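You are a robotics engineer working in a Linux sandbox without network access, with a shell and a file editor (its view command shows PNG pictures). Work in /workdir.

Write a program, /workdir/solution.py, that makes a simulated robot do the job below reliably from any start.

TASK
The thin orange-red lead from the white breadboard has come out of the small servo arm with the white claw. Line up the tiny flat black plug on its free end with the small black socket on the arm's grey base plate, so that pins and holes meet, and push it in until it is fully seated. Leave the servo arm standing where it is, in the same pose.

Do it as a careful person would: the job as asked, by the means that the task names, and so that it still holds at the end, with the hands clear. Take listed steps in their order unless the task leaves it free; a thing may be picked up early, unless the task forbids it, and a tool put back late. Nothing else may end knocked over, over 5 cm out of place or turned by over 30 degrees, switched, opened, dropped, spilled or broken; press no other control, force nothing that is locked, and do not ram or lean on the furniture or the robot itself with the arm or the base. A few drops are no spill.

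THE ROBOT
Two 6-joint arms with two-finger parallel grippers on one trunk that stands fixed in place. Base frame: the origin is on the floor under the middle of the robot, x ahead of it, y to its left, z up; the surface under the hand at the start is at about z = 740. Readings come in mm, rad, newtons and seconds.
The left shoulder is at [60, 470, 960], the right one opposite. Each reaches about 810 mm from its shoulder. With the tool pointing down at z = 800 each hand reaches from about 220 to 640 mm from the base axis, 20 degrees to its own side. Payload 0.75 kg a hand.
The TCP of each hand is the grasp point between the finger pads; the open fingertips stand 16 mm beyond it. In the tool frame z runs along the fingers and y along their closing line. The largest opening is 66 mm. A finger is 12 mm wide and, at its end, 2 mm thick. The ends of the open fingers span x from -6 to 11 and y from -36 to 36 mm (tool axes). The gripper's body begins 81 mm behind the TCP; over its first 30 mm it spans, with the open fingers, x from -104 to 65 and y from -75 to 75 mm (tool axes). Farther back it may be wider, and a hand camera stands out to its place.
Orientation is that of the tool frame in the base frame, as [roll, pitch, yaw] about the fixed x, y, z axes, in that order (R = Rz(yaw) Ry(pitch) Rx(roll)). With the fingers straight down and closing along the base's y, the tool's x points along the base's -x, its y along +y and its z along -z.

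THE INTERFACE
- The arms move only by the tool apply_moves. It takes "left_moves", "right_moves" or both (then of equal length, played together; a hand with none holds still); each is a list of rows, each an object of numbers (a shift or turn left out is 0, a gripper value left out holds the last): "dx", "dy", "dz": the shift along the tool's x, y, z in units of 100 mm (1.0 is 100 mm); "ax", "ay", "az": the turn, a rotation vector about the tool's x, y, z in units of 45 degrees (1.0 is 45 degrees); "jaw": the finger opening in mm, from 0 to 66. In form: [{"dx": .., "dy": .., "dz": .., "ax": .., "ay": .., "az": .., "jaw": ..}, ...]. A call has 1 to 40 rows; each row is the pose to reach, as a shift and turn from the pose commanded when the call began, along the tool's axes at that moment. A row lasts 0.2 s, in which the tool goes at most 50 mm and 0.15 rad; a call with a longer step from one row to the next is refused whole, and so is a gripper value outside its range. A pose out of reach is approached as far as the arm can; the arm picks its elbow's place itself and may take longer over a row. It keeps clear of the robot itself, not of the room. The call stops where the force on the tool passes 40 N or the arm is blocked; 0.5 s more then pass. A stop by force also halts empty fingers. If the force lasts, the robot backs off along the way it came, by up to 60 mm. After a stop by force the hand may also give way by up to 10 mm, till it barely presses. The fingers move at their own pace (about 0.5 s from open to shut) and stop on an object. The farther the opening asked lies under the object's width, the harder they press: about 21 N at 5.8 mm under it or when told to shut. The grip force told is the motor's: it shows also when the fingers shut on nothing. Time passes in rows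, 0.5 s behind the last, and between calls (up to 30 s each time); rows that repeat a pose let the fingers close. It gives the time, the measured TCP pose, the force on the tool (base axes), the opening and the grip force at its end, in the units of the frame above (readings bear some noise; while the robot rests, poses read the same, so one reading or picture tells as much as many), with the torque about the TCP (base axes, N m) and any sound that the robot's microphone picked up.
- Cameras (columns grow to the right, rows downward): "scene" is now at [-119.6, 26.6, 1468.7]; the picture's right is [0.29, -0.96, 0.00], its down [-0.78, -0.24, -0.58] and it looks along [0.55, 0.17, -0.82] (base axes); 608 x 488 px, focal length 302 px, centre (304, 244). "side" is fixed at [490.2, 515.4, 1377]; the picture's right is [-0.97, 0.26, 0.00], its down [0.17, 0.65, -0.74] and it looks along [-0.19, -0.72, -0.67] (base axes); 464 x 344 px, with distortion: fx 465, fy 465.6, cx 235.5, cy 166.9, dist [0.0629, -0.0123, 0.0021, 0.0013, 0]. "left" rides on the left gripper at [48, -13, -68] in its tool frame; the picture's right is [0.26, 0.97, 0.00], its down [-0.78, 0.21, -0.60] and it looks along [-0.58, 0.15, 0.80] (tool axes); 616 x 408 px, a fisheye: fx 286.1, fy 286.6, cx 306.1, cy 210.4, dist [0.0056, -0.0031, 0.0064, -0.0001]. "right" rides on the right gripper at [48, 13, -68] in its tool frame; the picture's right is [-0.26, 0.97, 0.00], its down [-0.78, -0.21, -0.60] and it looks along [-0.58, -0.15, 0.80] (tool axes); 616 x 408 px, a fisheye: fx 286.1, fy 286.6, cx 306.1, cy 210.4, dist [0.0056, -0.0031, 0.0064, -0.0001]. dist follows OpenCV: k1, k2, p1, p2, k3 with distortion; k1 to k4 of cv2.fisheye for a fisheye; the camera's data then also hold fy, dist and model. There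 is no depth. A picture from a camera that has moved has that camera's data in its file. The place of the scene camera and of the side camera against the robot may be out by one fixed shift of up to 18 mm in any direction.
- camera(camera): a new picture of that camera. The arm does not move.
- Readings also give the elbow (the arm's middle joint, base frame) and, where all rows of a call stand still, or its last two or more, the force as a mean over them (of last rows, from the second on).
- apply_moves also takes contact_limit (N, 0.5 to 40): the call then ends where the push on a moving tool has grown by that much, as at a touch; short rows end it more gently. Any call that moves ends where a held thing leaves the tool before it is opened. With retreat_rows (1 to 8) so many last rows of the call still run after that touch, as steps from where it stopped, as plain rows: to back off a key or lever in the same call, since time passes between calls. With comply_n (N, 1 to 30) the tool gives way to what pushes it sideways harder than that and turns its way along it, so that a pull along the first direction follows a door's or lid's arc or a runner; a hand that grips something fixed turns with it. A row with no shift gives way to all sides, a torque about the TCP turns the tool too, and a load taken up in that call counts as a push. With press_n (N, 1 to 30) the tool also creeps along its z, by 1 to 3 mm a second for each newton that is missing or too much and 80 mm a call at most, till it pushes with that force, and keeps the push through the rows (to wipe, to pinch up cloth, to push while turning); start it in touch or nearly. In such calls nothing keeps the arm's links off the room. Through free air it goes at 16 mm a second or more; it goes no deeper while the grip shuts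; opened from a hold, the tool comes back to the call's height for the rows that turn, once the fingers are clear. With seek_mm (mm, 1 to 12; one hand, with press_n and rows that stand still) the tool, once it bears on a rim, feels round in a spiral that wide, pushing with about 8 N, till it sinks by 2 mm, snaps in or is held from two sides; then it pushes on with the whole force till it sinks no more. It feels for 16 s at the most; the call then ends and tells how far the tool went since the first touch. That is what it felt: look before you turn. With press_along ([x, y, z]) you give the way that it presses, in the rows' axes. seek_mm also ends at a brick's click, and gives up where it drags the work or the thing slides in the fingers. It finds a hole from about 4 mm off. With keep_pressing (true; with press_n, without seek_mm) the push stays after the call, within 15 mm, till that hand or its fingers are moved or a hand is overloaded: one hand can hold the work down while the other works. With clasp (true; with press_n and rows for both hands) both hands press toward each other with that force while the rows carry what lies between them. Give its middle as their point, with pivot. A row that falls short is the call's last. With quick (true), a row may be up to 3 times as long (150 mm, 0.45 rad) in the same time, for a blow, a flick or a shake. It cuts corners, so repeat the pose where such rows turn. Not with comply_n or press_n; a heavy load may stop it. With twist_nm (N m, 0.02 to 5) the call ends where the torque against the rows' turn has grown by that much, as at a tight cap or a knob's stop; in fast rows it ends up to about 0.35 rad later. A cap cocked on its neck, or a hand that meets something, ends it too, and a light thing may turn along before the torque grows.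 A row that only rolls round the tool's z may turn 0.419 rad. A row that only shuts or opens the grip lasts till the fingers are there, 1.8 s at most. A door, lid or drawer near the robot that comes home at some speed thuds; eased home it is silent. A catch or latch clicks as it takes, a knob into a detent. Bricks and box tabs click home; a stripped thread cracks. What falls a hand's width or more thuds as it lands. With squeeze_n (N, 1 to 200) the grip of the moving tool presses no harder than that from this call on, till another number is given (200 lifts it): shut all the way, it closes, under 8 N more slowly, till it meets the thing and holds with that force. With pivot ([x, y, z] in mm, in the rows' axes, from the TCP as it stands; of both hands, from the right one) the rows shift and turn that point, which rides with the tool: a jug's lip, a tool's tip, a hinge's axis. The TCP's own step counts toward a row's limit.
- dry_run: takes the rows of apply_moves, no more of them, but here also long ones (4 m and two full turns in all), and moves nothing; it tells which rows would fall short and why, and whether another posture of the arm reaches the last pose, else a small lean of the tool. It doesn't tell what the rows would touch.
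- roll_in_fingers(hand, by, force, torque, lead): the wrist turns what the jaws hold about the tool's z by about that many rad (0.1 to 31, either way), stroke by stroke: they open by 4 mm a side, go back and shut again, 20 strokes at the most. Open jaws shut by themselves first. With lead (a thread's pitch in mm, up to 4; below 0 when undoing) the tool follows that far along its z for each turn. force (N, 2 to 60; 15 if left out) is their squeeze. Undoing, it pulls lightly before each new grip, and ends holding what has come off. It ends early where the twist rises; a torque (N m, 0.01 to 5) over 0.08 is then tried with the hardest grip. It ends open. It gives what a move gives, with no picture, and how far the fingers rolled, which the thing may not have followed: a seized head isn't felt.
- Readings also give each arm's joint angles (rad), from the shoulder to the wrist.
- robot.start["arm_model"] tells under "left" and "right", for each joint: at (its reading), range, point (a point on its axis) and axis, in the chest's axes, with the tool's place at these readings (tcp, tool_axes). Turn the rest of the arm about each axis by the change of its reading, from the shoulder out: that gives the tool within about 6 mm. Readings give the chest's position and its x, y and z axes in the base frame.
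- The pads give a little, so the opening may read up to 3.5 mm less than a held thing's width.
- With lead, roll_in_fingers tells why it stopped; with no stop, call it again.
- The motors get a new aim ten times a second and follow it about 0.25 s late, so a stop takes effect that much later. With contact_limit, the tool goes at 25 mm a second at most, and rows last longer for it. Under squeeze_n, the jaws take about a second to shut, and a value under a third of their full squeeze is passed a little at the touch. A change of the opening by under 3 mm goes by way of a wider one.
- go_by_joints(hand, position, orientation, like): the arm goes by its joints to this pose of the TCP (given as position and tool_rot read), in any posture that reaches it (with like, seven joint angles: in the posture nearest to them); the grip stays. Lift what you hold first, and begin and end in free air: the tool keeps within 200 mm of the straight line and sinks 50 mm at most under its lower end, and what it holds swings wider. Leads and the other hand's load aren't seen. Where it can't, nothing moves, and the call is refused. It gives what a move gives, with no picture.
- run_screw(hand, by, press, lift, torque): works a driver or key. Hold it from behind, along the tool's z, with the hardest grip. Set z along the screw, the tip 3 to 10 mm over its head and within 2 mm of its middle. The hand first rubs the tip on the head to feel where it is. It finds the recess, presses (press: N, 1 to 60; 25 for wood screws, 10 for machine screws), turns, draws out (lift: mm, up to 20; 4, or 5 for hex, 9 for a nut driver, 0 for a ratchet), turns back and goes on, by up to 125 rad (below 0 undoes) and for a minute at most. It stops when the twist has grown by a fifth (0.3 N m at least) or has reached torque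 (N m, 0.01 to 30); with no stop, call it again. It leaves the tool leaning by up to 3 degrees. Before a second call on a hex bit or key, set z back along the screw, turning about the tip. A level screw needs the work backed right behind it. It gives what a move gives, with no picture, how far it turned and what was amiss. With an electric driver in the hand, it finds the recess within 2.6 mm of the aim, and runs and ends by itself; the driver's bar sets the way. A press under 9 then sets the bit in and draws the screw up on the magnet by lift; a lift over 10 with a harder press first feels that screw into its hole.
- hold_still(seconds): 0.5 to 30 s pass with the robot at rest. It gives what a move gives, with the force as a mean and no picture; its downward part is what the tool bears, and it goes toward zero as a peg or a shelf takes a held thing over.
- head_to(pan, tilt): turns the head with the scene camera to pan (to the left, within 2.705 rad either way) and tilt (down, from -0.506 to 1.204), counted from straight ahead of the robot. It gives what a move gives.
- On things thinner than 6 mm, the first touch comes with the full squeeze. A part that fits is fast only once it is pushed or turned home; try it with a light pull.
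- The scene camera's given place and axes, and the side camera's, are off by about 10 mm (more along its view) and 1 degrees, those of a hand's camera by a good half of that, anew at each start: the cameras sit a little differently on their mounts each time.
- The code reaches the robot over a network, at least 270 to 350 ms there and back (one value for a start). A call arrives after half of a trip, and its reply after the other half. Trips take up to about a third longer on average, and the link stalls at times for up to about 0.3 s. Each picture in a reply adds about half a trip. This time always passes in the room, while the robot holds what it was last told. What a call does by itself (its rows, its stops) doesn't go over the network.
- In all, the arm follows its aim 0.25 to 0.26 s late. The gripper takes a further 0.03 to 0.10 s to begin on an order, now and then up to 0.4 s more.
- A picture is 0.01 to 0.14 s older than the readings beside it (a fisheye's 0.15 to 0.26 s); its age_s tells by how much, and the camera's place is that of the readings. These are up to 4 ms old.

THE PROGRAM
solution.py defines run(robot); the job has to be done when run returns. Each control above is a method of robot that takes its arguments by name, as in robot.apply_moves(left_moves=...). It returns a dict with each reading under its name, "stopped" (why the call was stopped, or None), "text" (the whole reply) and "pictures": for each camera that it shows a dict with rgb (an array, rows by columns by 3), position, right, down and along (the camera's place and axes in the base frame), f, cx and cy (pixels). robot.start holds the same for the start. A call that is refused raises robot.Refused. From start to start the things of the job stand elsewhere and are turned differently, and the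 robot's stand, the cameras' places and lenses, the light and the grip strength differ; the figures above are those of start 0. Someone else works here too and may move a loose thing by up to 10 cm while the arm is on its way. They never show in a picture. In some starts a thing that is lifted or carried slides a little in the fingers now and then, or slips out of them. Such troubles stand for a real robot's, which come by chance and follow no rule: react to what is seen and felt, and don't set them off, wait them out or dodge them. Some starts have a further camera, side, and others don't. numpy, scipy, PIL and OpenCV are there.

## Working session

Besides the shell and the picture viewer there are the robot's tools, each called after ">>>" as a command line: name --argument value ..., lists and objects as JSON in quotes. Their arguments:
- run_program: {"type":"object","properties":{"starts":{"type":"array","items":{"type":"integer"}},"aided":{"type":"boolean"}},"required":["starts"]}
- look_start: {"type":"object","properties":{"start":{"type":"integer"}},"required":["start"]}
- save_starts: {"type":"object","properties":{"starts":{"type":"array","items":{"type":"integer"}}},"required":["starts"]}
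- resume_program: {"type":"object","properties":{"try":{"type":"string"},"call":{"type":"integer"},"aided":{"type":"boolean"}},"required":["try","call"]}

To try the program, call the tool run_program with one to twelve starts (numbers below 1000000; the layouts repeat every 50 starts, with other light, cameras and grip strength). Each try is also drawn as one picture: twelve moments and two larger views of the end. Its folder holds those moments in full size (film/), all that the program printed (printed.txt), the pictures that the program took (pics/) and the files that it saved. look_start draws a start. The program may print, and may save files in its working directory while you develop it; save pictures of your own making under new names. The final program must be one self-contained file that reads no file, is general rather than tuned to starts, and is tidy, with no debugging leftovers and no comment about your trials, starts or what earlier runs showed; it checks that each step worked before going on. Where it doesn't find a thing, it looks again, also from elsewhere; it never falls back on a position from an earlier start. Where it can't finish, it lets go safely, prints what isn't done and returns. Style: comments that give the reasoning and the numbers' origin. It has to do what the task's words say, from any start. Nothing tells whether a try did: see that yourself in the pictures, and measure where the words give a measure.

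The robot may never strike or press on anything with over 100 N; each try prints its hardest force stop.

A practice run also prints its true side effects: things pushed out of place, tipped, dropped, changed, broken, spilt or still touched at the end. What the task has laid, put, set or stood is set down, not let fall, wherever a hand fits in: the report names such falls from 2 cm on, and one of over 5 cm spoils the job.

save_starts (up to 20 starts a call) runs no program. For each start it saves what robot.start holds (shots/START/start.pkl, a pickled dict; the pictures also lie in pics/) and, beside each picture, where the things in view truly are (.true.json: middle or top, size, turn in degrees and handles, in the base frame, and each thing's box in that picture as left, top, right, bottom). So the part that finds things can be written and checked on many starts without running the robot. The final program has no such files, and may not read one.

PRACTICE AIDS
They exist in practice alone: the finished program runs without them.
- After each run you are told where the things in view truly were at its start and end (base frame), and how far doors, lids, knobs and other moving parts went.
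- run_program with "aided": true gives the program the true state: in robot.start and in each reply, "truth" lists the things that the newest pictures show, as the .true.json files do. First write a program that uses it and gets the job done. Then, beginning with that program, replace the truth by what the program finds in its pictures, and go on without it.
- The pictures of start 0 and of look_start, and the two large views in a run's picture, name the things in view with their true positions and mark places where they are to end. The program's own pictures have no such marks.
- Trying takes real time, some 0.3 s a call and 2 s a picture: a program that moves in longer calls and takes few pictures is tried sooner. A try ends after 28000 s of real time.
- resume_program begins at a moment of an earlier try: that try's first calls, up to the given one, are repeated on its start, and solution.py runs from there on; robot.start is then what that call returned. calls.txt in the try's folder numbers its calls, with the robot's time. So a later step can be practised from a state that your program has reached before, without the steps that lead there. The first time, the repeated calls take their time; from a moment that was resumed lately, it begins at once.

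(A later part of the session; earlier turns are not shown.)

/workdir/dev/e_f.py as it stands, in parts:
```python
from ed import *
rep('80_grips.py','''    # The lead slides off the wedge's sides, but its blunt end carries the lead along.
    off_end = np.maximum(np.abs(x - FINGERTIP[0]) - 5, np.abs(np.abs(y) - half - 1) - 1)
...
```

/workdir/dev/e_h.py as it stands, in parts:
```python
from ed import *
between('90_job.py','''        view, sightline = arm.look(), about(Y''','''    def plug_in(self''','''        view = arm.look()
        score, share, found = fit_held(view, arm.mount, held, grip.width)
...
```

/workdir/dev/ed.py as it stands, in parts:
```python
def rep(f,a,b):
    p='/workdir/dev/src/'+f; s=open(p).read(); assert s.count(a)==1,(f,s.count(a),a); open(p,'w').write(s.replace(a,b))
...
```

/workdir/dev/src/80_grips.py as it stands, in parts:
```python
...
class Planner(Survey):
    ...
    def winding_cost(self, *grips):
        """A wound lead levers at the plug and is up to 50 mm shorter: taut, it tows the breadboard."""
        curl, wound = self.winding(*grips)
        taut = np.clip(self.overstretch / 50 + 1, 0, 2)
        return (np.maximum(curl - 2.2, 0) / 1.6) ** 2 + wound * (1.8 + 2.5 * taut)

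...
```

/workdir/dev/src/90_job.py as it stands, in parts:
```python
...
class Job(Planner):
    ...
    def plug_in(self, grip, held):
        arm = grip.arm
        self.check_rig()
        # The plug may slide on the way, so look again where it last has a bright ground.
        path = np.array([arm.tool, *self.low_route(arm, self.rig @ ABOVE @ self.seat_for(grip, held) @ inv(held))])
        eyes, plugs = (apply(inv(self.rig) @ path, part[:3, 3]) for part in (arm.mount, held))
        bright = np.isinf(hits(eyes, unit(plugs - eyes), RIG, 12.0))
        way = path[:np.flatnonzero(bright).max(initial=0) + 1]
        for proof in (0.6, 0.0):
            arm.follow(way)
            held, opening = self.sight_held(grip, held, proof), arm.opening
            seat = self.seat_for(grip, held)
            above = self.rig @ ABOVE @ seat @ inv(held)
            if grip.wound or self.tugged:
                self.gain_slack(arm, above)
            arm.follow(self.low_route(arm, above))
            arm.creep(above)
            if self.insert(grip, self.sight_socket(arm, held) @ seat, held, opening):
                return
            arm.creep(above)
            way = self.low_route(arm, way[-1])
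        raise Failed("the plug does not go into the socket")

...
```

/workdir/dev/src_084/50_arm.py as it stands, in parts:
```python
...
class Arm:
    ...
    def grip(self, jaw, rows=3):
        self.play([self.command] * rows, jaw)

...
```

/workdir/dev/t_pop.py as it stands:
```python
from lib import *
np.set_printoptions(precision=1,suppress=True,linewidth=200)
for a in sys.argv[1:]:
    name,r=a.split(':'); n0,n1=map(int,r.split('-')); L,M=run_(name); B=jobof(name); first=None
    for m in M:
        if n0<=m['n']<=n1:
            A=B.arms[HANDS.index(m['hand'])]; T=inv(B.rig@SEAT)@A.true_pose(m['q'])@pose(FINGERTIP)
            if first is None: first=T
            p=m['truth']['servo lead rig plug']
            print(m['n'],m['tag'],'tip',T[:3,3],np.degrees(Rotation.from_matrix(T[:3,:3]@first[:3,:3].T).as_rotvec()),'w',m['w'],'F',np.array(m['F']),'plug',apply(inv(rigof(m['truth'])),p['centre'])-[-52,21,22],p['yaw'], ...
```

```bash
cd /workdir/dev; python - <<'EOF'
from ed import *
rep('80_grips.py','''        taut = np.clip(self.overstretch / 50 + 1, 0, 2)
        return (np.maximum(curl - 2.2, 0) / 1.6) ** 2 + wound * (1.8 + 2.5 * taut)''','''        return (np.maximum(curl - 2.2, 0) / 1.6) ** 2 + wound * np.clip(3.5 + self.overstretch / 16, 1.8, 6.7)''')
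EOF
python t_pop.py 084_start824:108-121 084_start874:111-123 084_start824:191-202| cut -c1-150; python strip.py 084_start824:90-130 084_start824:176-200 084_start874:96-104 >/dev/null; ls /workdir/runs/084_start824/film
```

```text
108 creep tip [-0.1 -2.4  2.5] [0. 0. 0.] w 2.1 F [-2.8 -1.9  4.2] plug [-0.1  2.2  2. ] -160.0 2
109 creep tip [ 1.2 -3.1  1.7] [-0.4 -0.4  0. ] w 2.1 F [-12.6  -3.6   5.1] plug [0.8 1.9 1. ] -160.0 2
110 creep tip [ 1.4 -3.1  1.3] [-0.5 -0.3  0.3] w 2.1 F [-14.9  -5.7   6.4] plug [0.8 1.9 1. ] -160.0 2
111 creep tip [ 1.2 -3.5  0.3] [-0.5 -0.2  0.3] w 2.1 F [-14.7  -5.5   6.6] plug [0.8 1.9 0. ] -160.0 2
112 creep tip [ 0.9 -3.8  0.1] [-0.5 -0.1  0.2] w 2.1 F [ 7.8  4.1 13.4] plug [0.4 0.9 0. ] -160.0 2
113 creep tip [ 0.9 -3.7  0. ] [-0.5 -0.1  0.3] w 2.1 F [ 9.8  6.6 18.4] plug [0.4 0.9 0. ] -160.0 2
114 creep tip [ 0.9 -3.7  0. ] [-0.5 -0.1  0.3] w 2.1 F [ 4.9  3.3 19.6] plug [0.4 0.9 0. ] -160.0 2
115 creep tip [ 0.9 -3.6 -0.1] [-0.5 -0.1  0.3] w 2.1 F [ 5.   4.3 18.5] plug [0.4 0.9 0. ] -160.0 2
116 creep tip [ 1.  -3.6  0.1] [-0.5 -0.1  0.3] w 2.1 F [-11.6  -1.8  11.3] plug [0.4 0.9 0. ] -160.0 2
117 ease_off tip [ 1.  -3.7  0.2] [-0.4  0.   0.5] w 2.1 F [-0.5  0.7  4.2] plug [0.4 0.9 0. ] -160.0 1
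118 grip tip [ 0.9 -4.   0.4] [-0.5  0.2  0.6] w 6.2 F [ 5.5  2.3 -0.1] plug [ -58.8 -170.2  -16. ] 75.0 26
119 creep tip [ 1.9 -3.3  0.4] [-0.2 -0.1  0.8] w 11.2 F [-5.8 -1.8  0.7] plug [ -58.8 -170.2  -16. ] 76.0 27
120 creep tip [ 1.1 -3.3 -0.6] [-0.4  0.2  0.5] w 16.2 F [11.6  4.7 -2.5] plug [ -58.8 -170.2  -16. ] 76.0 27
121 creep tip [ 2.  -0.7  0.6] [-0.5 -0.1  0.5] w 16.2 F [ 6.1  4.4 -8.9] plug [ -58.8 -170.2  -16. ] 76.0 27
111 creep tip [-0.8  0.9  0.1] [0. 0. 0.] w 2.0 F [-14.8  -6.    4.2] plug [-0.7  3.5  2. ] -159.0 1
112 creep tip [-1.1  0.8 -2.2] [-0.1  0.3 -0.1] w 2.0 F [ 7.8  2.  10.9] plug [-1.6  3.9 -1. ] -159.0 1
113 creep tip [-1.   0.6 -2.2] [-0.2  0.  -0.2] w 2.0 F [4.6 3.6 9.1] plug [-0.7  3.5 -1. ] -160.0 1
114 creep tip [ 1.5 -0.4 -0.5] [ 0.  -0.5  0.1] w 2.0 F [ 12.3   6.  -11.1] plug [1.2 2.8 1. ] -159.0 2
115 creep tip [ 1.3 -1.  -1.3] [ 0.2 -0.3  0.2] w 2.0 F [-4.1  0.8 12.6] plug [0.8 1.9 0. ] -160.0 0
116 creep tip [ 1.  -1.4 -1.5] [ 0.2 -0.2  0.2] w 2.0 F [ 4.8  6.9 17.9] plug [0.4 0.9 0. ] -160.0 0
117 creep tip [ 1.  -1.4 -1.6] [ 0.2 -0.2  0.2] w 2.0 F [ 4.7  6.  17.9] plug [0.4 0.9 0. ] -160.0 0
118 creep tip [ 1.  -1.4 -1.6] [ 0.2 -0.2  0.2] w 2.0 F [ 3.8  6.1 18.3] plug [0.4 0.9 0. ] -160.0 0
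119 creep tip [ 1.1 -1.4 -1.4] [ 0.2 -0.3  0.2] w 2.0 F [-1.3  3.6 10.6] plug [0.4 0.9 0. ] -160.0 0
120 ease_off tip [ 1.1 -1.5 -1.3] [ 0.2 -0.2  0.3] w 2.0 F [-3.7  0.1  3.6] plug [0.4 0.9 0. ] -159.0 0
121 grip tip [ 1.8 -1.8 -0.8] [ 0.2 -0.1  0.5] w 6.2 F [-4.1 -1.5  1.3] plug [ -52.7 -168.3  -15. ] 80.0 22
122 creep tip [ 0.6 -1.2 -1. ] [ 0.3 -0.1  0.3] w 11.2 F [-9.  -4.2  5.5] plug [ -52.7 -168.3  -15. ] 80.0 22
123 creep tip [ 1.5 -1.3 -1.8] [ 0.2 -0.2  0.4] w 16.2 F [ 9.5  5.5 -3. ] plug [ -52.7 -168.3  -15. ] 80.0 22
191 creep tip [1.1 1.6 1.2] [0. 0. 0.] w 2.1 F [-18.7 -10.4   4.4] plug [0.8 1.9 1. ] -158.0 1
192 creep tip [0.4 1.  0.3] [-0.2  0.3 -0.3] w 2.1 F [16.   8.4 -4. ] plug [-0.5  1.3  0. ] -159.0 1
193 creep tip [0.5 0.3 0.4] [-0.5  0.4 -0.3] w 2.1 F [0.8 0.2 1.3] plug [0.4 0.9 0. ] -158.0 1
194 creep tip [ 0.5 -0.1  0.2] [-0.5  0.5 -0.3] w 2.1 F [ 5.2  3.3 13.1] plug [0.1 0.  0. ] -158.0 1
195 creep tip [ 0.3 -0.1 -0.3] [-0.4  0.5 -0.3] w 2.1 F [13.   7.9 20.1] plug [0.1 0.  0. ] -158.0 1
196 creep tip [ 0.4  0.  -0.2] [-0.4  0.5 -0.3] w 2.1 F [12.   6.9 18.3] plug [0.1 0.  0. ] -158.0 1
197 creep tip [ 0.5 -0.  -0.2] [-0.4  0.5 -0.3] w 2.1 F [11.   8.  18.6] plug [0.1 0.  0. ] -158.0 1
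198 creep tip [ 0.6 -0.1  0. ] [-0.4  0.5 -0.3] w 2.1 F [ 4.7  2.8 10.1] plug [0.1 0.  0. ] -158.0 1
199 ease_off tip [ 0.5 -0.2  0.1] [-0.4  0.5 -0.3] w 2.1 F [7.4 4.1 3.1] plug [0.1 0.  0. ] -158.0 1
200 grip tip [ 0.3 -0.1  0.1] [-0.4  0.7 -0.1] w 8.1 F [ 8.9  4.1 -2.4] plug [0.1 0.  0. ] -158.0 0
201 creep tip [ 0.4 -0.   0.1] [-0.4  0.6 -0.2] w 11.1 F [12.8  6.6 -2.4] plug [0.1 0.  0. ] -158.0 0
202 creep tip [ 0.3 -0.   0.1] [-0.4  0.7 -0.3] w 16.1 F [-0.4 -0.4 -0.5] plug [0.1 0.  0. ] -158.0 0
00_0s.png
01_19s.png
02_44s.png
03_75s.png
04_110s.png
05_159s.png
06_193s.png
07_229s.png
08_278s.png
09_340s.png
10_388s.png
11_467s.png
```

View /tmp/a.png

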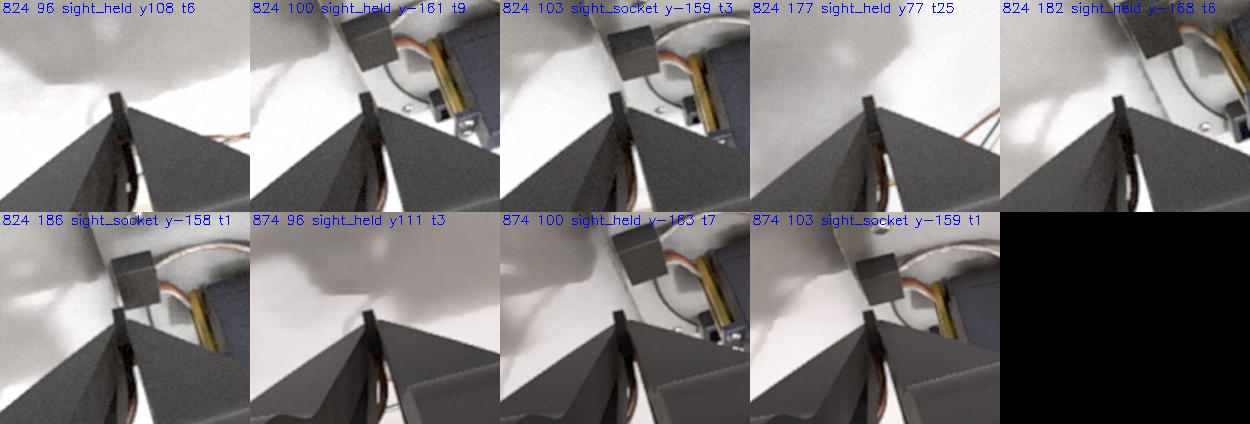

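```bash
cd /workdir/dev; python - <<'EOF'
from ed import *
rep('90_job.py','if grip.wound or self.tugged:','if grip.wound or self.tugged or self.overstretch > 15:')
EOF
./mk.sh
```

```text
1942 ../solution.py
```

>>> run_program --starts '[924,974,931,981,910,960,903,901]' --aided true

```text
start 924: the program ran to its end; ended at 293 s after 133 calls; force stops 0; side effects: none; picture: runs/085_start924/film.png
truly, at the start (base frame, mm): servo lead rig plug middle [456.0, 176.0, 746.0], turned 36.0 degrees; servo claw rig middle [432.0, -114.0, 765.0], turned -159.0 degrees; claw finger middle [295.0, -145.0, 828.0], turned to 17.5 degrees (shut 0.0, open 35.0); claw thumb middle [309.0, -182.0, 828.0], turned to 17.5 degrees (shut 0.0, open 35.0); claw wrist middle [336.0, -144.0, 815.0], turned to 0.0 degrees (shut -75.0, open 75.0); claw boom middle [385.0, -122.0, 826.0], turned to -0.0 degrees (shut -25.0, open 50.0); claw turntable middle [431.0, -111.0, 815.0], turned to -0.0 degrees (shut -75.0, open 75.0); roll knob middle [494.0, 294.0, 769.0], turned to -0.0 degrees (shut -150.0, open 150.0); pan knob middle [474.0, 319.0, 769.0], turned to 0.0 degrees (shut -150.0, open 150.0); tilt knob middle [513.0, 269.0, 769.0], turned to -50.0 degrees (shut -150.0, open 150.0); claw knob middle [533.0, 244.0, 769.0], turned to 0.0 degrees (shut -150.0, open 150.0); knob board middle [522.0, 287.0, 760.0], turned -52.0 degrees; crocodile clip middle [550.0, 362.0, 800.0], turned -142.0 degrees; claw wire middle [566.0, 344.0, 798.0]; roll wire middle [553.0, 366.0, 793.0]; servo lead middle [585.0, 226.0, 758.0]
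truly, at the end (base frame, mm): servo lead rig plug middle [488.0, -115.0, 762.0], turned -159.0 degrees; servo claw rig middle [432.0, -114.0, 765.0], turned -159.0 degrees; crocodile clip middle [550.0, 362.0, 800.0], turned -142.0 degrees; stripboard middle [475.0, -595.0, 748.0], turned -84.0 degrees; pliers middle [557.0, -615.0, 748.0], turned -94.0 degrees; claw thumb middle [309.0, -182.0, 828.0], turned to 17.5 degrees (shut 0.0, open 35.0); weight disc middle [598.0, 363.0, 768.0], turned -102.0 degrees; breadboard middle [634.0, 371.0, 806.0], turned -142.0 degrees; knob board middle [522.0, 287.0, 760.0], turned -52.0 degrees; claw knob middle [533.0, 244.0, 769.0], turned to 0.0 degrees (shut -150.0, open 150.0); crocodile clip middle [608.0, 288.0, 793.0], turned -142.0 degrees; fibreboard base plate middle [632.0, 451.0, 742.0], turned -113.0 degrees; claw finger middle [295.0, -145.0, 828.0], turned to 17.5 degrees (shut 0.0, open 35.0); claw wrist middle [336.0, -144.0, 815.0], turned to 0.0 degrees (shut -75.0, open 75.0); claw boom middle [385.0, -122.0, 826.0], turned to -0.1 degrees (shut -25.0, open 50.0); test cube middle [650.0, -335.0, 748.0], turned -78.0 degrees
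truly, parts that move: claw finger turns from 0 (shut) to 35 (open) degrees: 17.5 at the start, 17.5 to 17.5 on the way, 17.5 at the end; claw thumb turns from 0 (shut) to 35 (open) degrees: 17.5 at the start, 17.5 to 17.5 on the way, 17.5 at the end; claw wrist turns from -75 (shut) to 75 (open) degrees: 0 at the start, 0 to 0 on the way, 0 at the end; claw boom turns from -25 (shut) to 50 (open) degrees: -0 at the start, -0.1 to -0 on the way, -0.1 at the end; claw turntable turns from -75 (shut) to 75 (open) degrees: -0 at the start, -0 to -0 on the way, -0 at the end; roll knob turns from -150 (shut) to 150 (open) degrees: -0 at the start, -0 to -0 on the way, -0 at the end; pan knob turns from -150 (shut) to 150 (open) degrees: 0 at the start, 0 to 0 on the way, 0 at the end; tilt knob turns from -150 (shut) to 150 (open) degrees: -50 at the start, -50 to -50 on the way, -50 at the end
stored s.pkl 31
[42] [458.2 172.7 746.4] yaw 37 tilt 1 46 grip none
aim [0. 0. 0.] 1.0
lead 1.2 1.0
dragged 5.79 left [  -0.2 -138.5] 50.0
[78] [427.8  33.  746.9] yaw 119 tilt 4 46 grip 0.9 right w3 lean 45 open 14
   wound 0.00 est 504
slack 11.98
  [111] ['heard: snap']
ins 0 0 0 [-0.1  0.1 -0.3  0.1 -0.  -0. ] 2.0
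The socket lies at the end of the lead's reach, so the breadboard may have been drawn along.
END 133 292.9 TRUE [488.0, -115.0, 762.0] inrig [-51.9  21.   22. ] yaw -159.0 tilt 0

start 974: the program ran to its end; ended at 281 s after 133 calls; force stops 0; side effects: none; picture: runs/085_start974/film.png
truly, at the start (base frame, mm): servo lead rig plug middle [456.0, 176.0, 746.0], turned 36.0 degrees; servo claw rig middle [432.0, -114.0, 765.0], turned -159.0 degrees; claw finger middle [295.0, -145.0, 828.0], turned to 17.5 degrees (shut 0.0, open 35.0); claw thumb middle [309.0, -182.0, 828.0], turned to 17.5 degrees (shut 0.0, open 35.0); claw wrist middle [336.0, -144.0, 815.0], turned to 0.0 degrees (shut -75.0, open 75.0); claw boom middle [385.0, -122.0, 826.0], turned to -0.0 degrees (shut -25.0, open 50.0); claw turntable middle [431.0, -111.0, 815.0], turned to -0.0 degrees (shut -75.0, open 75.0); pan knob middle [474.0, 319.0, 769.0], turned to 0.0 degrees (shut -150.0, open 150.0); claw knob middle [533.0, 244.0, 769.0], turned to 0.0 degrees (shut -150.0, open 150.0)
truly, at the end (base frame, mm): servo lead rig plug middle [488.0, -115.0, 762.0], turned -160.0 degrees; servo claw rig middle [432.0, -114.0, 765.0], turned -159.0 degrees; crocodile clip middle [550.0, 362.0, 800.0], turned -142.0 degrees; stripboard middle [475.0, -595.0, 748.0], turned -84.0 degrees; pan wire middle [555.0, 365.0, 794.0]; claw wire middle [566.0, 344.0, 798.0]; pliers middle [557.0, -615.0, 748.0], turned -94.0 degrees; claw thumb middle [309.0, -182.0, 828.0], turned to 17.5 degrees (shut 0.0, open 35.0); weight disc middle [598.0, 363.0, 768.0], turned -102.0 degrees; breadboard middle [634.0, 371.0, 806.0], turned -142.0 degrees; knob board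 middle [522.0, 287.0, 760.0], turned -52.0 degrees; crocodile clip middle [608.0, 288.0, 793.0], turned -142.0 degrees; claw knob middle [533.0, 244.0, 769.0], turned to 0.0 degrees (shut -150.0, open 150.0); fibreboard base plate middle [632.0, 451.0, 742.0], turned -113.0 degrees; claw finger middle [295.0, -145.0, 828.0], turned to 17.5 degrees (shut 0.0, open 35.0); claw wrist middle [336.0, -144.0, 815.0], turned to 0.0 degrees (shut -75.0, open 75.0)
truly, parts that move: claw finger turns from 0 (shut) to 35 (open) degrees: 17.5 at the start, 17.5 to 17.5 on the way, 17.5 at the end; claw thumb turns from 0 (shut) to 35 (open) degrees: 17.5 at the start, 17.5 to 17.5 on the way, 17.5 at the end; claw wrist turns from -75 (shut) to 75 (open) degrees: 0 at the start, 0 to 0 on the way, 0 at the end; claw boom turns from -25 (shut) to 50 (open) degrees: -0 at the start, -0.1 to -0 on the way, -0.1 at the end; claw turntable turns from -75 (shut) to 75 (open) degrees: -0 at the start, -0 to -0 on the way, -0 at the end; pan knob turns from -150 (shut) to 150 (open) degrees: 0 at the start, 0 to 0 on the way, 0 at the end; claw knob turns from -150 (shut) to 150 (open) degrees: 0 at the start, 0 to 0 on the way, 0 at the end; roll knob turns from -150 (shut) to 150 (open) degrees: -0 at the start, -0 to -0 on the way, -0 at the end
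stored s.pkl 30
[40] [459.2 172.3 746.7] yaw 36 tilt 1 46 grip none
aim [-0. -1.  0.] 1.0
lead 1.5 1.0
dragged 5.41 left [  -8.5 -138.7] 50.0
[76] [423.5  30.2 746. ] yaw 124 tilt 2 46 grip 0.8 right w3 lean 48 open 14
   wound 0.00 est 506
slack 11.97
socket [0.2 0.5 0.2] [-0.5  0.4  0.1] 0.55
  [111] ['heard: snap']
ins 0 -1 0 [ 0.1  0.4 -0.2  0.   0.1  0. ] 2.2
The socket lies at the end of the lead's reach, so the breadboard may have been drawn along.
END 133 280.4 TRUE [488.0, -115.0, 762.0] inrig [-51.9  21.   22. ] yaw -160.0 tilt 0

start 931: the program ran to its end; ended at 294 s after 164 calls; force stops 0; side effects: none; picture: runs/085_start931/film.png
truly, at the start (base frame, mm): servo lead rig plug middle [477.0, 129.0, 746.0], turned 1.0 degrees; servo claw rig middle [481.0, -41.0, 765.0], turned -102.0 degrees; claw finger middle [432.0, -172.0, 828.0], turned to 17.5 degrees (shut 0.0, open 35.0); claw boom middle [462.0, -85.0, 826.0], turned to -0.0 degrees (shut -25.0, open 50.0); claw wrist middle [454.0, -138.0, 815.0], turned to 0.0 degrees (shut -75.0, open 75.0); claw thumb middle [471.0, -181.0, 828.0], turned to 17.5 degrees (shut 0.0, open 35.0); claw turntable middle [477.0, -40.0, 815.0], turned to -0.0 degrees (shut -75.0, open 75.0); pan knob middle [524.0, 319.0, 769.0], turned to 0.0 degrees (shut -150.0, open 150.0); roll knob middle [544.0, 294.0, 769.0], turned to -0.0 degrees (shut -150.0, open 150.0); tilt knob middle [563.0, 269.0, 769.0], turned to -50.0 degrees (shut -150.0, open 150.0); claw knob middle [583.0, 244.0, 769.0], turned to 0.0 degrees (shut -150.0, open 150.0); knob board middle [572.0, 287.0, 760.0], turned -52.0 degrees; crocodile clip middle [600.0, 362.0, 800.0], turned -142.0 degrees;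 claw wire middle [616.0, 344.0, 798.0]; servo lead middle [603.0, 248.0, 761.0]; roll wire middle [603.0, 366.0, 793.0]
truly, at the end (base frame, mm): servo lead rig plug middle [512.0, 5.0, 762.0], turned -108.0 degrees; servo claw rig middle [481.0, -41.0, 765.0], turned -102.0 degrees; crocodile clip middle [600.0, 362.0, 800.0], turned -142.0 degrees; stripboard middle [525.0, -595.0, 748.0], turned -84.0 degrees; pan wire middle [605.0, 365.0, 794.0]; claw wire middle [616.0, 344.0, 798.0]; roll knob middle [544.0, 294.0, 769.0], turned to -0.0 degrees (shut -150.0, open 150.0); claw finger middle [432.0, -172.0, 828.0], turned to 17.5 degrees (shut 0.0, open 35.0); claw thumb middle [471.0, -181.0, 828.0], turned to 17.5 degrees (shut 0.0, open 35.0); tilt knob middle [563.0, 269.0, 769.0], turned to -50.0 degrees (shut -150.0, open 150.0); pliers middle [607.0, -616.0, 748.0], turned -94.0 degrees; timer chip middle [663.0, 359.0, 804.0], turned -142.0 degrees; knob board middle [572.0, 287.0, 760.0], turned -52.0 degrees; tilt wire middle [649.0, 330.0, 801.0]; weight disc middle [649.0, 363.0, 768.0], turned -102.0 degrees; capacitor middle [674.0, 336.0, 814.0], turned -142.0 degrees
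truly, parts that move: claw finger turns from 0 (shut) to 35 (open) degrees: 17.5 at the start, 17.5 to 17.5 on the way, 17.5 at the end; claw boom turns from -25 (shut) to 50 (open) degrees: -0 at the start, -0.1 to -0 on the way, -0.1 at the end; claw wrist turns from -75 (shut) to 75 (open) degrees: 0 at the start, 0 to 0 on the way, 0 at the end; claw thumb turns from 0 (shut) to 35 (open) degrees: 17.5 at the start, 17.5 to 17.5 on the way, 17.5 at the end; claw turntable turns from -75 (shut) to 75 (open) degrees: -0 at the start, -0 to -0 on the way, -0 at the end; pan knob turns from -150 (shut) to 150 (open) degrees: 0 at the start, 0 to 0 on the way, 0 at the end; roll knob turns from -150 (shut) to 150 (open) degrees: -0 at the start, -0 to -0 on the way, -0 at the end; tilt knob turns from -150 (shut) to 150 (open) degrees: -50 at the start, -50 to -50 on the way, -50 at the end
stored s.pkl 30
[40] [472.6 126.  747.1] yaw 2 tilt 4 46 grip 2.0 left w12 lean 44 open 28
   wound 0.00 est 384
[56] the fingers are 0.0 mm apart, not on the plug as planned @sight_held<new<pick<attempt
[75] [478.  121.9 747.4] yaw 16 tilt 5 46 grip 3.7 left w12 lean 37 open 28
   wound 0.00 est 384
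aim [0. 0. 0.] 1.0
lead 0.7 1.0
dragged 4.21 left [-78.   88.8] -0.0
[111] [375.1 194.3 746.7] yaw -35 tilt 1 41 grip 2.3 left w3 lean 48 open 11
   wound 0.00 est 384
  [142] ['heard: snap']
ins 0 0 0 [-0.4  0.3 -0.8  0.2  0.1 -0.1] 2.3
END 164 293.3 TRUE [512.0, 5.0, 762.0] inrig [-51.4  20.8  22. ] yaw -108.0 tilt 0

start 981: the program ran to its end; ended at 247 s after 143 calls; force stops 0; side effects: none; picture: runs/085_start981/film.png
truly, at the start (base frame, mm): servo lead rig plug middle [477.0, 129.0, 746.0], turned 1.0 degrees; servo claw rig middle [481.0, -41.0, 765.0], turned -102.0 degrees; claw finger middle [432.0, -172.0, 828.0], turned to 17.5 degrees (shut 0.0, open 35.0); claw boom middle [462.0, -85.0, 826.0], turned to -0.0 degrees (shut -25.0, open 50.0); claw wrist middle [454.0, -138.0, 815.0], turned to 0.0 degrees (shut -75.0, open 75.0); claw thumb middle [471.0, -181.0, 828.0], turned to 17.5 degrees (shut 0.0, open 35.0); claw turntable middle [477.0, -40.0, 815.0], turned to -0.0 degrees (shut -75.0, open 75.0); pan knob middle [524.0, 319.0, 769.0], turned to 0.0 degrees (shut -150.0, open 150.0); roll knob middle [544.0, 294.0, 769.0], turned to -0.0 degrees (shut -150.0, open 150.0); tilt knob middle [563.0, 269.0, 769.0], turned to -50.0 degrees (shut -150.0, open 150.0); claw knob middle [583.0, 244.0, 769.0], turned to 0.0 degrees (shut -150.0, open 150.0); knob board middle [572.0, 287.0, 760.0], turned -52.0 degrees; servo lead middle [603.0, 248.0, 761.0]; crocodile clip middle [600.0, 362.0, 800.0], turned -142.0 degrees; claw wire middle [616.0, 344.0, 798.0]; roll wire middle [603.0, 366.0, 793.0]
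truly, at the end (base frame, mm): servo lead rig plug middle [513.0, 5.0, 762.0], turned -94.0 degrees; servo claw rig middle [481.0, -41.0, 765.0], turned -102.0 degrees; pan knob middle [524.0, 319.0, 769.0], turned to 0.0 degrees (shut -150.0, open 150.0); crocodile clip middle [600.0, 362.0, 800.0], turned -142.0 degrees; stripboard middle [525.0, -595.0, 748.0], turned -84.0 degrees; pan wire middle [605.0, 365.0, 794.0]; roll knob middle [544.0, 294.0, 769.0], turned to -0.0 degrees (shut -150.0, open 150.0); claw finger middle [432.0, -172.0, 828.0], turned to 17.5 degrees (shut 0.0, open 35.0); claw thumb middle [471.0, -181.0, 828.0], turned to 17.5 degrees (shut 0.0, open 35.0); tilt knob middle [563.0, 269.0, 769.0], turned to -50.0 degrees (shut -150.0, open 150.0); pliers middle [607.0, -616.0, 748.0], turned -94.0 degrees; knob board middle [572.0, 287.0, 760.0], turned -52.0 degrees; weight disc middle [649.0, 363.0, 768.0], turned -102.0 degrees; breadboard middle [684.0, 371.0, 806.0], turned -142.0 degrees; claw knob middle [583.0, 244.0, 769.0], turned to 0.0 degrees (shut -150.0, open 150.0); claw wrist middle [454.0, -137.0, 814.0], turned to 0.1 degrees (shut -75.0, open 75.0)
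truly, parts that move: claw finger turns from 0 (shut) to 35 (open) degrees: 17.5 at the start, 17.5 to 17.5 on the way, 17.5 at the end; claw boom turns from -25 (shut) to 50 (open) degrees: -0 at the start, -0.3 to -0 on the way, -0.3 at the end; claw wrist turns from -75 (shut) to 75 (open) degrees: 0 at the start, 0 to 0.1 on the way, 0.1 at the end; claw thumb turns from 0 (shut) to 35 (open) degrees: 17.5 at the start, 17.5 to 17.5 on the way, 17.5 at the end; claw turntable turns from -75 (shut) to 75 (open) degrees: -0 at the start, -0 to -0 on the way, 0 at the end; pan knob turns from -150 (shut) to 150 (open) degrees: 0 at the start, 0 to 0 on the way, 0 at the end; roll knob turns from -150 (shut) to 150 (open) degrees: -0 at the start, -0 to -0 on the way, -0 at the end; tilt knob turns from -150 (shut) to 150 (open) degrees: -50 at the start, -50 to -50 on the way, -50 at the end
stored s.pkl 30
[40] [472.9 125.9 746.6] yaw 2 tilt 4 46 grip 1.9 left w12 lean 44 open 28
   wound 0.00 est 399
  [121] ['heard: snap']
ins 2.5 -1 5 [-0.3 -0.4 -1.2 -0.  -4.6 -0.1] 11.6
END 143 247.2 TRUE [513.0, 5.0, 762.0] inrig [-51.6  21.7  22. ] yaw -94.0 tilt 0

start 910: the program ran to its end; ended at 208 s after 95 calls; force stops 0; side effects: none; picture: runs/085_start910/film.png
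truly, at the start (base frame, mm): servo lead rig plug middle [408.0, 172.0, 746.0], turned 26.0 degrees; servo claw rig middle [441.0, -59.0, 765.0], turned -17.0 degrees; claw turntable middle [440.0, -62.0, 815.0], turned to -0.0 degrees (shut -75.0, open 75.0); claw boom middle [483.0, -81.0, 826.0], turned to -0.0 degrees (shut -25.0, open 50.0); claw wrist middle [535.0, -94.0, 815.0], turned to 0.0 degrees (shut -75.0, open 75.0); claw finger middle [568.0, -118.0, 828.0], turned to 17.5 degrees (shut 0.0, open 35.0); claw thumb middle [580.0, -80.0, 828.0], turned to 17.5 degrees (shut 0.0, open 35.0); pan knob middle [524.0, 269.0, 769.0], turned to 0.0 degrees (shut -150.0, open 150.0); servo lead middle [572.0, 193.0, 765.0]; knob board middle [572.0, 237.0, 760.0], turned -52.0 degrees; crocodile clip middle [600.0, 312.0, 800.0], turned -142.0 degrees; claw wire middle [616.0, 294.0, 798.0]; roll wire middle [603.0, 316.0, 793.0]; pan wire middle [605.0, 315.0, 794.0]
truly, at the end (base frame, mm): servo lead rig plug middle [397.0, -24.0, 762.0], turned -17.0 degrees; servo claw rig middle [441.0, -59.0, 765.0], turned -17.0 degrees; crocodile clip middle [600.0, 312.0, 800.0], turned -142.0 degrees; stripboard middle [525.0, -645.0, 748.0], turned -84.0 degrees; roll wire middle [603.0, 316.0, 793.0]; pan wire middle [605.0, 315.0, 794.0]; claw wire middle [616.0, 294.0, 798.0]; pliers middle [607.0, -665.0, 748.0], turned -94.0 degrees; tilt wire middle [649.0, 280.0, 801.0]; weight disc middle [648.0, 313.0, 768.0], turned -102.0 degrees; capacitor middle [674.0, 286.0, 814.0], turned -142.0 degrees; knob board middle [572.0, 237.0, 760.0], turned -52.0 degrees; breadboard middle [684.0, 321.0, 806.0], turned -142.0 degrees; servo lead board plug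 middle [693.0, 316.0, 813.0], turned -142.0 degrees; fibreboard base plate middle [682.0, 401.0, 742.0], turned -113.0 degrees; test cube middle [700.0, -385.0, 748.0], turned -78.0 degrees
truly, parts that move: claw turntable turns from -75 (shut) to 75 (open) degrees: -0 at the start, -0 to -0 on the way, -0 at the end; claw boom turns from -25 (shut) to 50 (open) degrees: -0 at the start, -0.2 to -0 on the way, -0.2 at the end; claw wrist turns from -75 (shut) to 75 (open) degrees: 0 at the start, 0 to 0.1 on the way, 0.1 at the end; claw finger turns from 0 (shut) to 35 (open) degrees: 17.5 at the start, 17.5 to 17.5 on the way, 17.5 at the end; claw thumb turns from 0 (shut) to 35 (open) degrees: 17.5 at the start, 17.5 to 17.5 on the way, 17.5 at the end; pan knob turns from -150 (shut) to 150 (open) degrees: 0 at the start, 0 to 0 on the way, 0 at the end; claw knob turns from -150 (shut) to 150 (open) degrees: 0 at the start, 0 to 0 on the way, 0 at the end; tilt knob turns from -150 (shut) to 150 (open) degrees: -50 at the start, -50 to -50 on the way, -50 at the end
stored s.pkl 30
[40] [407.1 173.1 745.4] yaw 27 tilt 1 42 grip 3.3 left w3 lean 44 open 14
   wound 0.42 est 438
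slack 11.97
  [73] ['heard: snap']
ins 0 -1 0 [ 0.   0.1 -1.4 -0.  -0.1 -0.1] 2.3
END 95 207.6 TRUE [397.0, -24.0, 762.0] inrig [-52.3  20.6  22. ] yaw -17.0 tilt 0

start 960: the program ran to its end; ended at 213 s after 94 calls; force stops 0; side effects: none; picture: runs/085_start960/film.png
truly, at the start (base frame, mm): servo lead rig plug middle [408.0, 172.0, 746.0], turned 26.0 degrees; servo claw rig middle [441.0, -59.0, 765.0], turned -17.0 degrees; claw turntable middle [440.0, -62.0, 815.0], turned to -0.0 degrees (shut -75.0, open 75.0); claw boom middle [483.0, -81.0, 826.0], turned to -0.0 degrees (shut -25.0, open 50.0); claw wrist middle [535.0, -94.0, 815.0], turned to 0.0 degrees (shut -75.0, open 75.0); claw finger middle [568.0, -118.0, 828.0], turned to 17.5 degrees (shut 0.0, open 35.0); claw thumb middle [580.0, -80.0, 828.0], turned to 17.5 degrees (shut 0.0, open 35.0); servo lead middle [572.0, 193.0, 765.0]; pan knob middle [524.0, 269.0, 769.0], turned to 0.0 degrees (shut -150.0, open 150.0); claw knob middle [583.0, 194.0, 769.0], turned to 0.0 degrees (shut -150.0, open 150.0); roll knob middle [544.0, 244.0, 769.0], turned to -0.0 degrees (shut -150.0, open 150.0); tilt knob middle [563.0, 219.0, 769.0], turned to -50.0 degrees (shut -150.0, open 150.0); knob board middle [572.0, 237.0, 760.0], turned -52.0 degrees; crocodile clip middle [600.0, 312.0, 800.0], turned -142.0 degrees; claw wire middle [616.0, 294.0, 798.0]; roll wire middle [603.0, 316.0, 793.0]
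truly, at the end (base frame, mm): servo lead rig plug middle [397.0, -24.0, 762.0], turned -16.0 degrees; servo claw rig middle [441.0, -59.0, 765.0], turned -17.0 degrees; crocodile clip middle [599.0, 313.0, 800.0], turned -143.0 degrees; stripboard middle [525.0, -645.0, 748.0], turned -84.0 degrees; roll wire middle [603.0, 316.0, 793.0]; pan wire middle [604.0, 315.0, 794.0]; claw wire middle [615.0, 294.0, 798.0]; roll knob middle [544.0, 244.0, 769.0], turned to -0.0 degrees (shut -150.0, open 150.0); pliers middle [607.0, -665.0, 748.0], turned -94.0 degrees; tilt wire middle [648.0, 280.0, 802.0]; weight disc middle [649.0, 313.0, 768.0], turned -102.0 degrees; tilt knob middle [563.0, 219.0, 769.0], turned to -50.0 degrees (shut -150.0, open 150.0); capacitor middle [673.0, 285.0, 814.0], turned -143.0 degrees; knob board middle [572.0, 237.0, 760.0], turned -52.0 degrees; breadboard middle [684.0, 320.0, 806.0], turned -143.0 degrees; fibreboard base plate middle [682.0, 401.0, 742.0], turned -113.0 degrees
truly, parts that move: claw turntable turns from -75 (shut) to 75 (open) degrees: -0 at the start, -0 to -0 on the way, 0 at the end; claw boom turns from -25 (shut) to 50 (open) degrees: -0 at the start, -0.1 to -0 on the way, -0.1 at the end; claw wrist turns from -75 (shut) to 75 (open) degrees: 0 at the start, 0 to 0.1 on the way, 0.1 at the end; claw finger turns from 0 (shut) to 35 (open) degrees: 17.5 at the start, 17.5 to 17.5 on the way, 17.5 at the end; claw thumb turns from 0 (shut) to 35 (open) degrees: 17.5 at the start, 17.5 to 17.5 on the way, 17.5 at the end; pan knob turns from -150 (shut) to 150 (open) degrees: 0 at the start, 0 to 0 on the way, 0 at the end; claw knob turns from -150 (shut) to 150 (open) degrees: 0 at the start, 0 to 0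 on the way, -0 at the end; roll knob turns from -150 (shut) to 150 (open) degrees: -0 at the start, -0 to -0 on the way, -0 at the end
stored s.pkl 30
[40] [406.  173.6 746.2] yaw 26 tilt 0 46 grip 3.2 left w3 lean 44 open 14
   wound 0.47 est 431
slack 11.97
  [72] ['heard: snap']
ins 0 -0.7 0 [-0.2  0.2 -0.7  0.1  0.2  0.1] 2.2
END 94 212.6 TRUE [397.0, -24.0, 762.0] inrig [-52.3  20.6  22. ] yaw -16.0 tilt 0

start 903: the program ran to its end; ended at 280 s after 134 calls; force stops 0; side effects: none; picture: runs/085_start903/film.png
truly, at the start (base frame, mm): servo lead rig plug middle [422.0, -70.0, 746.0], turned 41.0 degrees; servo claw rig middle [468.0, -194.0, 765.0], turned 42.0 degrees; claw thumb middle [559.0, -87.0, 828.0], turned to 17.5 degrees (shut 0.0, open 35.0); claw boom middle [509.0, -170.0, 826.0], turned to -0.0 degrees (shut -25.0, open 50.0); servo lead middle [543.0, 103.0, 766.0]; claw wrist middle [547.0, -132.0, 815.0], turned to 0.0 degrees (shut -75.0, open 75.0); claw turntable middle [470.0, -197.0, 815.0], turned to -0.0 degrees (shut -75.0, open 75.0); claw finger middle [585.0, -117.0, 828.0], turned to 17.5 degrees (shut 0.0, open 35.0); roll knob middle [544.0, 194.0, 769.0], turned to -0.0 degrees (shut -150.0, open 150.0); pan knob middle [524.0, 219.0, 769.0], turned to 0.0 degrees (shut -150.0, open 150.0); knob board middle [572.0, 187.0, 760.0], turned -52.0 degrees; crocodile clip middle [600.0, 262.0, 800.0], turned -142.0 degrees; claw wire middle [616.0, 244.0, 798.0]; crocodile clip middle [659.0, 188.0, 793.0], turned -142.0 degrees; roll wire middle [603.0, 266.0, 793.0]; pan wire middle [605.0, 265.0, 794.0]
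truly, at the end (base frame, mm): servo lead rig plug middle [416.0, -212.0, 762.0], turned 35.0 degrees; servo claw rig middle [469.0, -193.0, 765.0], turned 42.0 degrees; claw turntable middle [471.0, -196.0, 815.0], turned to -0.2 degrees (shut -75.0, open 75.0); stripboard middle [525.0, -695.0, 748.0], turned -84.0 degrees; claw boom middle [510.0, -170.0, 826.0], turned to -0.1 degrees (shut -25.0, open 50.0); crocodile clip middle [581.0, 222.0, 801.0], turned -161.0 degrees; pan wire middle [587.0, 224.0, 795.0]; test cube middle [700.0, -435.0, 748.0], turned -78.0 degrees; pliers middle [607.0, -716.0, 748.0], turned -94.0 degrees; weight disc middle [648.0, 263.0, 768.0], turned -102.0 degrees; claw wrist middle [548.0, -132.0, 815.0], turned to 0.0 degrees (shut -75.0, open 75.0); fibreboard base plate middle [682.0, 351.0, 742.0], turned -113.0 degrees; knob board middle [529.0, 163.0, 760.0], turned -72.0 degrees; screw dish middle [730.0, -510.0, 753.0], turned -90.0 degrees; claw finger middle [586.0, -117.0, 828.0], turned to 17.5 degrees (shut 0.0, open 35.0); breadboard middle [663.0, 203.0, 805.0], turned -161.0 degrees
truly, parts that move: claw thumb turns from 0 (shut) to 35 (open) degrees: 17.5 at the start, 17.5 to 17.5 on the way, 17.5 at the end; claw boom turns from -25 (shut) to 50 (open) degrees: -0 at the start, -0.1 to -0 on the way, -0.1 at the end; claw wrist turns from -75 (shut) to 75 (open) degrees: 0 at the start, 0 to 0 on the way, 0 at the end; claw turntable turns from -75 (shut) to 75 (open) degrees: -0 at the start, -0.3 to -0 on the way, -0.2 at the end; claw finger turns from 0 (shut) to 35 (open) degrees: 17.5 at the start, 17.5 to 17.5 on the way, 17.5 at the end; roll knob turns from -150 (shut) to 150 (open) degrees: -0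 at the start, -0 to -0 on the way, -0 at the end; pan knob turns from -150 (shut) to 150 (open) degrees: 0 at the start, 0 to 0 on the way, -0 at the end; claw knob turns from -150 (shut) to 150 (open) degrees: 0 at the start, 0 to 0 on the way, 0 at the end
stored s.pkl 30
[40] [418.4 -72.1 746.3] yaw 41 tilt 2 46 grip 7.3 right w12 lean 9 open 20
   wound 1.00 est 537
aim [ 0. -1. -0.] 0.99
lead 0.4 1.0
dragged 5.86 left [-105.2  170.1] -0.0
[77] [302.7  87.4 745.5] yaw -1 tilt 1 36 grip 3.1 right w3 lean 49 open 14
   wound 0.00 est 537
slack 11.95
  [113] ['heard: snap']
ins 0 -1 0 [ 0.2  0.7 -0.8  0.  -0.  -0. ] 2.0
The socket lies at the end of the lead's reach, so the breadboard may have been drawn along.
END 134 279.9 TRUE [416.0, -212.0, 762.0] inrig [-52.1  21.3  22. ] yaw 35.0 tilt 0

start 901: the program ran to its end; ended at 635 s after 446 calls; force stops 0; side effects: none; picture: runs/085_start901/film.png
truly, at the start (base frame, mm): servo lead rig plug middle [390.0, 66.0, 746.0], turned -50.0 degrees; servo claw rig middle [406.0, -114.0, 765.0], turned -22.0 degrees; claw boom middle [446.0, -140.0, 826.0], turned to -0.0 degrees (shut -25.0, open 50.0); claw turntable middle [405.0, -117.0, 815.0], turned to -0.0 degrees (shut -75.0, open 75.0); claw wrist middle [497.0, -157.0, 815.0], turned to 0.0 degrees (shut -75.0, open 75.0); claw finger middle [528.0, -183.0, 828.0], turned to 17.5 degrees (shut 0.0, open 35.0); claw thumb middle [542.0, -147.0, 828.0], turned to 17.5 degrees (shut 0.0, open 35.0); pan knob middle [524.0, 269.0, 769.0], turned to 0.0 degrees (shut -150.0, open 150.0); roll knob middle [544.0, 244.0, 769.0], turned to -0.0 degrees (shut -150.0, open 150.0); tilt knob middle [563.0, 219.0, 769.0], turned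 to -50.0 degrees (shut -150.0, open 150.0); servo lead middle [572.0, 186.0, 763.0]; claw knob middle [583.0, 194.0, 769.0], turned to 0.0 degrees (shut -150.0, open 150.0); knob board middle [572.0, 237.0, 760.0], turned -52.0 degrees; crocodile clip middle [600.0, 312.0, 800.0], turned -142.0 degrees; claw wire middle [616.0, 294.0, 798.0]; roll wire middle [603.0, 316.0, 793.0]
truly, at the end (base frame, mm): servo lead rig plug middle [365.0, -76.0, 762.0], turned -19.0 degrees; servo claw rig middle [406.0, -114.0, 765.0], turned -22.0 degrees; crocodile clip middle [577.0, 287.0, 800.0], turned -158.0 degrees; stripboard middle [525.0, -645.0, 748.0], turned -84.0 degrees; roll wire middle [581.0, 290.0, 793.0]; pan wire middle [583.0, 289.0, 794.0]; roll knob middle [504.0, 237.0, 769.0], turned to 0.0 degrees (shut -150.0, open 150.0); claw wire middle [587.0, 266.0, 798.0]; claw finger middle [528.0, -183.0, 825.0], turned to 17.5 degrees (shut 0.0, open 35.0); tilt knob middle [517.0, 208.0, 769.0], turned to -50.0 degrees (shut -150.0, open 150.0); claw boom middle [446.0, -140.0, 825.0], turned to -1.1 degrees (shut -25.0, open 50.0); knob board middle [530.0, 223.0, 760.0], turned -67.0 degrees; claw wrist middle [497.0, -156.0, 813.0], turned to 0.6 degrees (shut -75.0, open 75.0); tilt wire middle [615.0, 243.0, 801.0]; timer chip middle [637.0, 267.0, 804.0], turned -158.0 degrees; pliers middle [607.0, -666.0, 748.0], turned -94.0 degrees
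truly, parts that move: claw boom turns from -25 (shut) to 50 (open) degrees: -0 at the start, -1.1 to -0 on the way, -1.1 at the end; claw turntable turns from -75 (shut) to 75 (open) degrees: -0 at the start, -0 to -0 on the way, 0 at the end; claw wrist turns from -75 (shut) to 75 (open) degrees: 0 at the start, 0 to 0.6 on the way, 0.6 at the end; claw finger turns from 0 (shut) to 35 (open) degrees: 17.5 at the start, 17.5 to 17.5 on the way, 17.5 at the end; claw thumb turns from 0 (shut) to 35 (open) degrees: 17.5 at the start, 17.5 to 17.5 on the way, 17.5 at the end; pan knob turns from -150 (shut) to 150 (open) degrees: 0 at the start, 0 to 0 on the way, 0 at the end; roll knob turns from -150 (shut) to 150 (open) degrees: -0 at the start, -0 to -0 on the way, 0 at the end; tilt knob turns from -150 (shut) to 150 (open) degrees: -50 at the start, -50 to -50 on the way, -50 at the end
stored s.pkl 30
[40] [393.5  65.7 745. ] yaw -50 tilt 1 46 grip 3.5 left w12 lean 41 open 20
   wound 0.00 est 491
aim [0. 0. 0.] 1.01
lead 0.2 1.0
dragged 3.38 left [-58.9 200.4] -25.0
[76] [327.6 300.8 745.4] yaw -120 tilt 4 46 grip 0.7 left w12 lean 43 open 28
   wound 0.00 est 491
slack 11.97
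slack 11.97
[315] the plug does not go into the socket @plug_in<attempt<run<run
[339] [327.7 302.6 745.4] yaw -116 tilt 15 46 grip 1.9 left w12 lean 29 open 28
   wound 0.00 est 491
slack 11.97
  [424] ['heard: snap']
ins 2.5 -1 5 [ 2.7  0.2 -0.9 -0.2 -4.4  0.2] 11.4
The socket lies at the end of the lead's reach, so the breadboard may have been drawn along.
END 446 634.8 TRUE [365.0, -76.0, 762.0] inrig [-52.2  19.9  22. ] yaw -19.0 tilt 0
```

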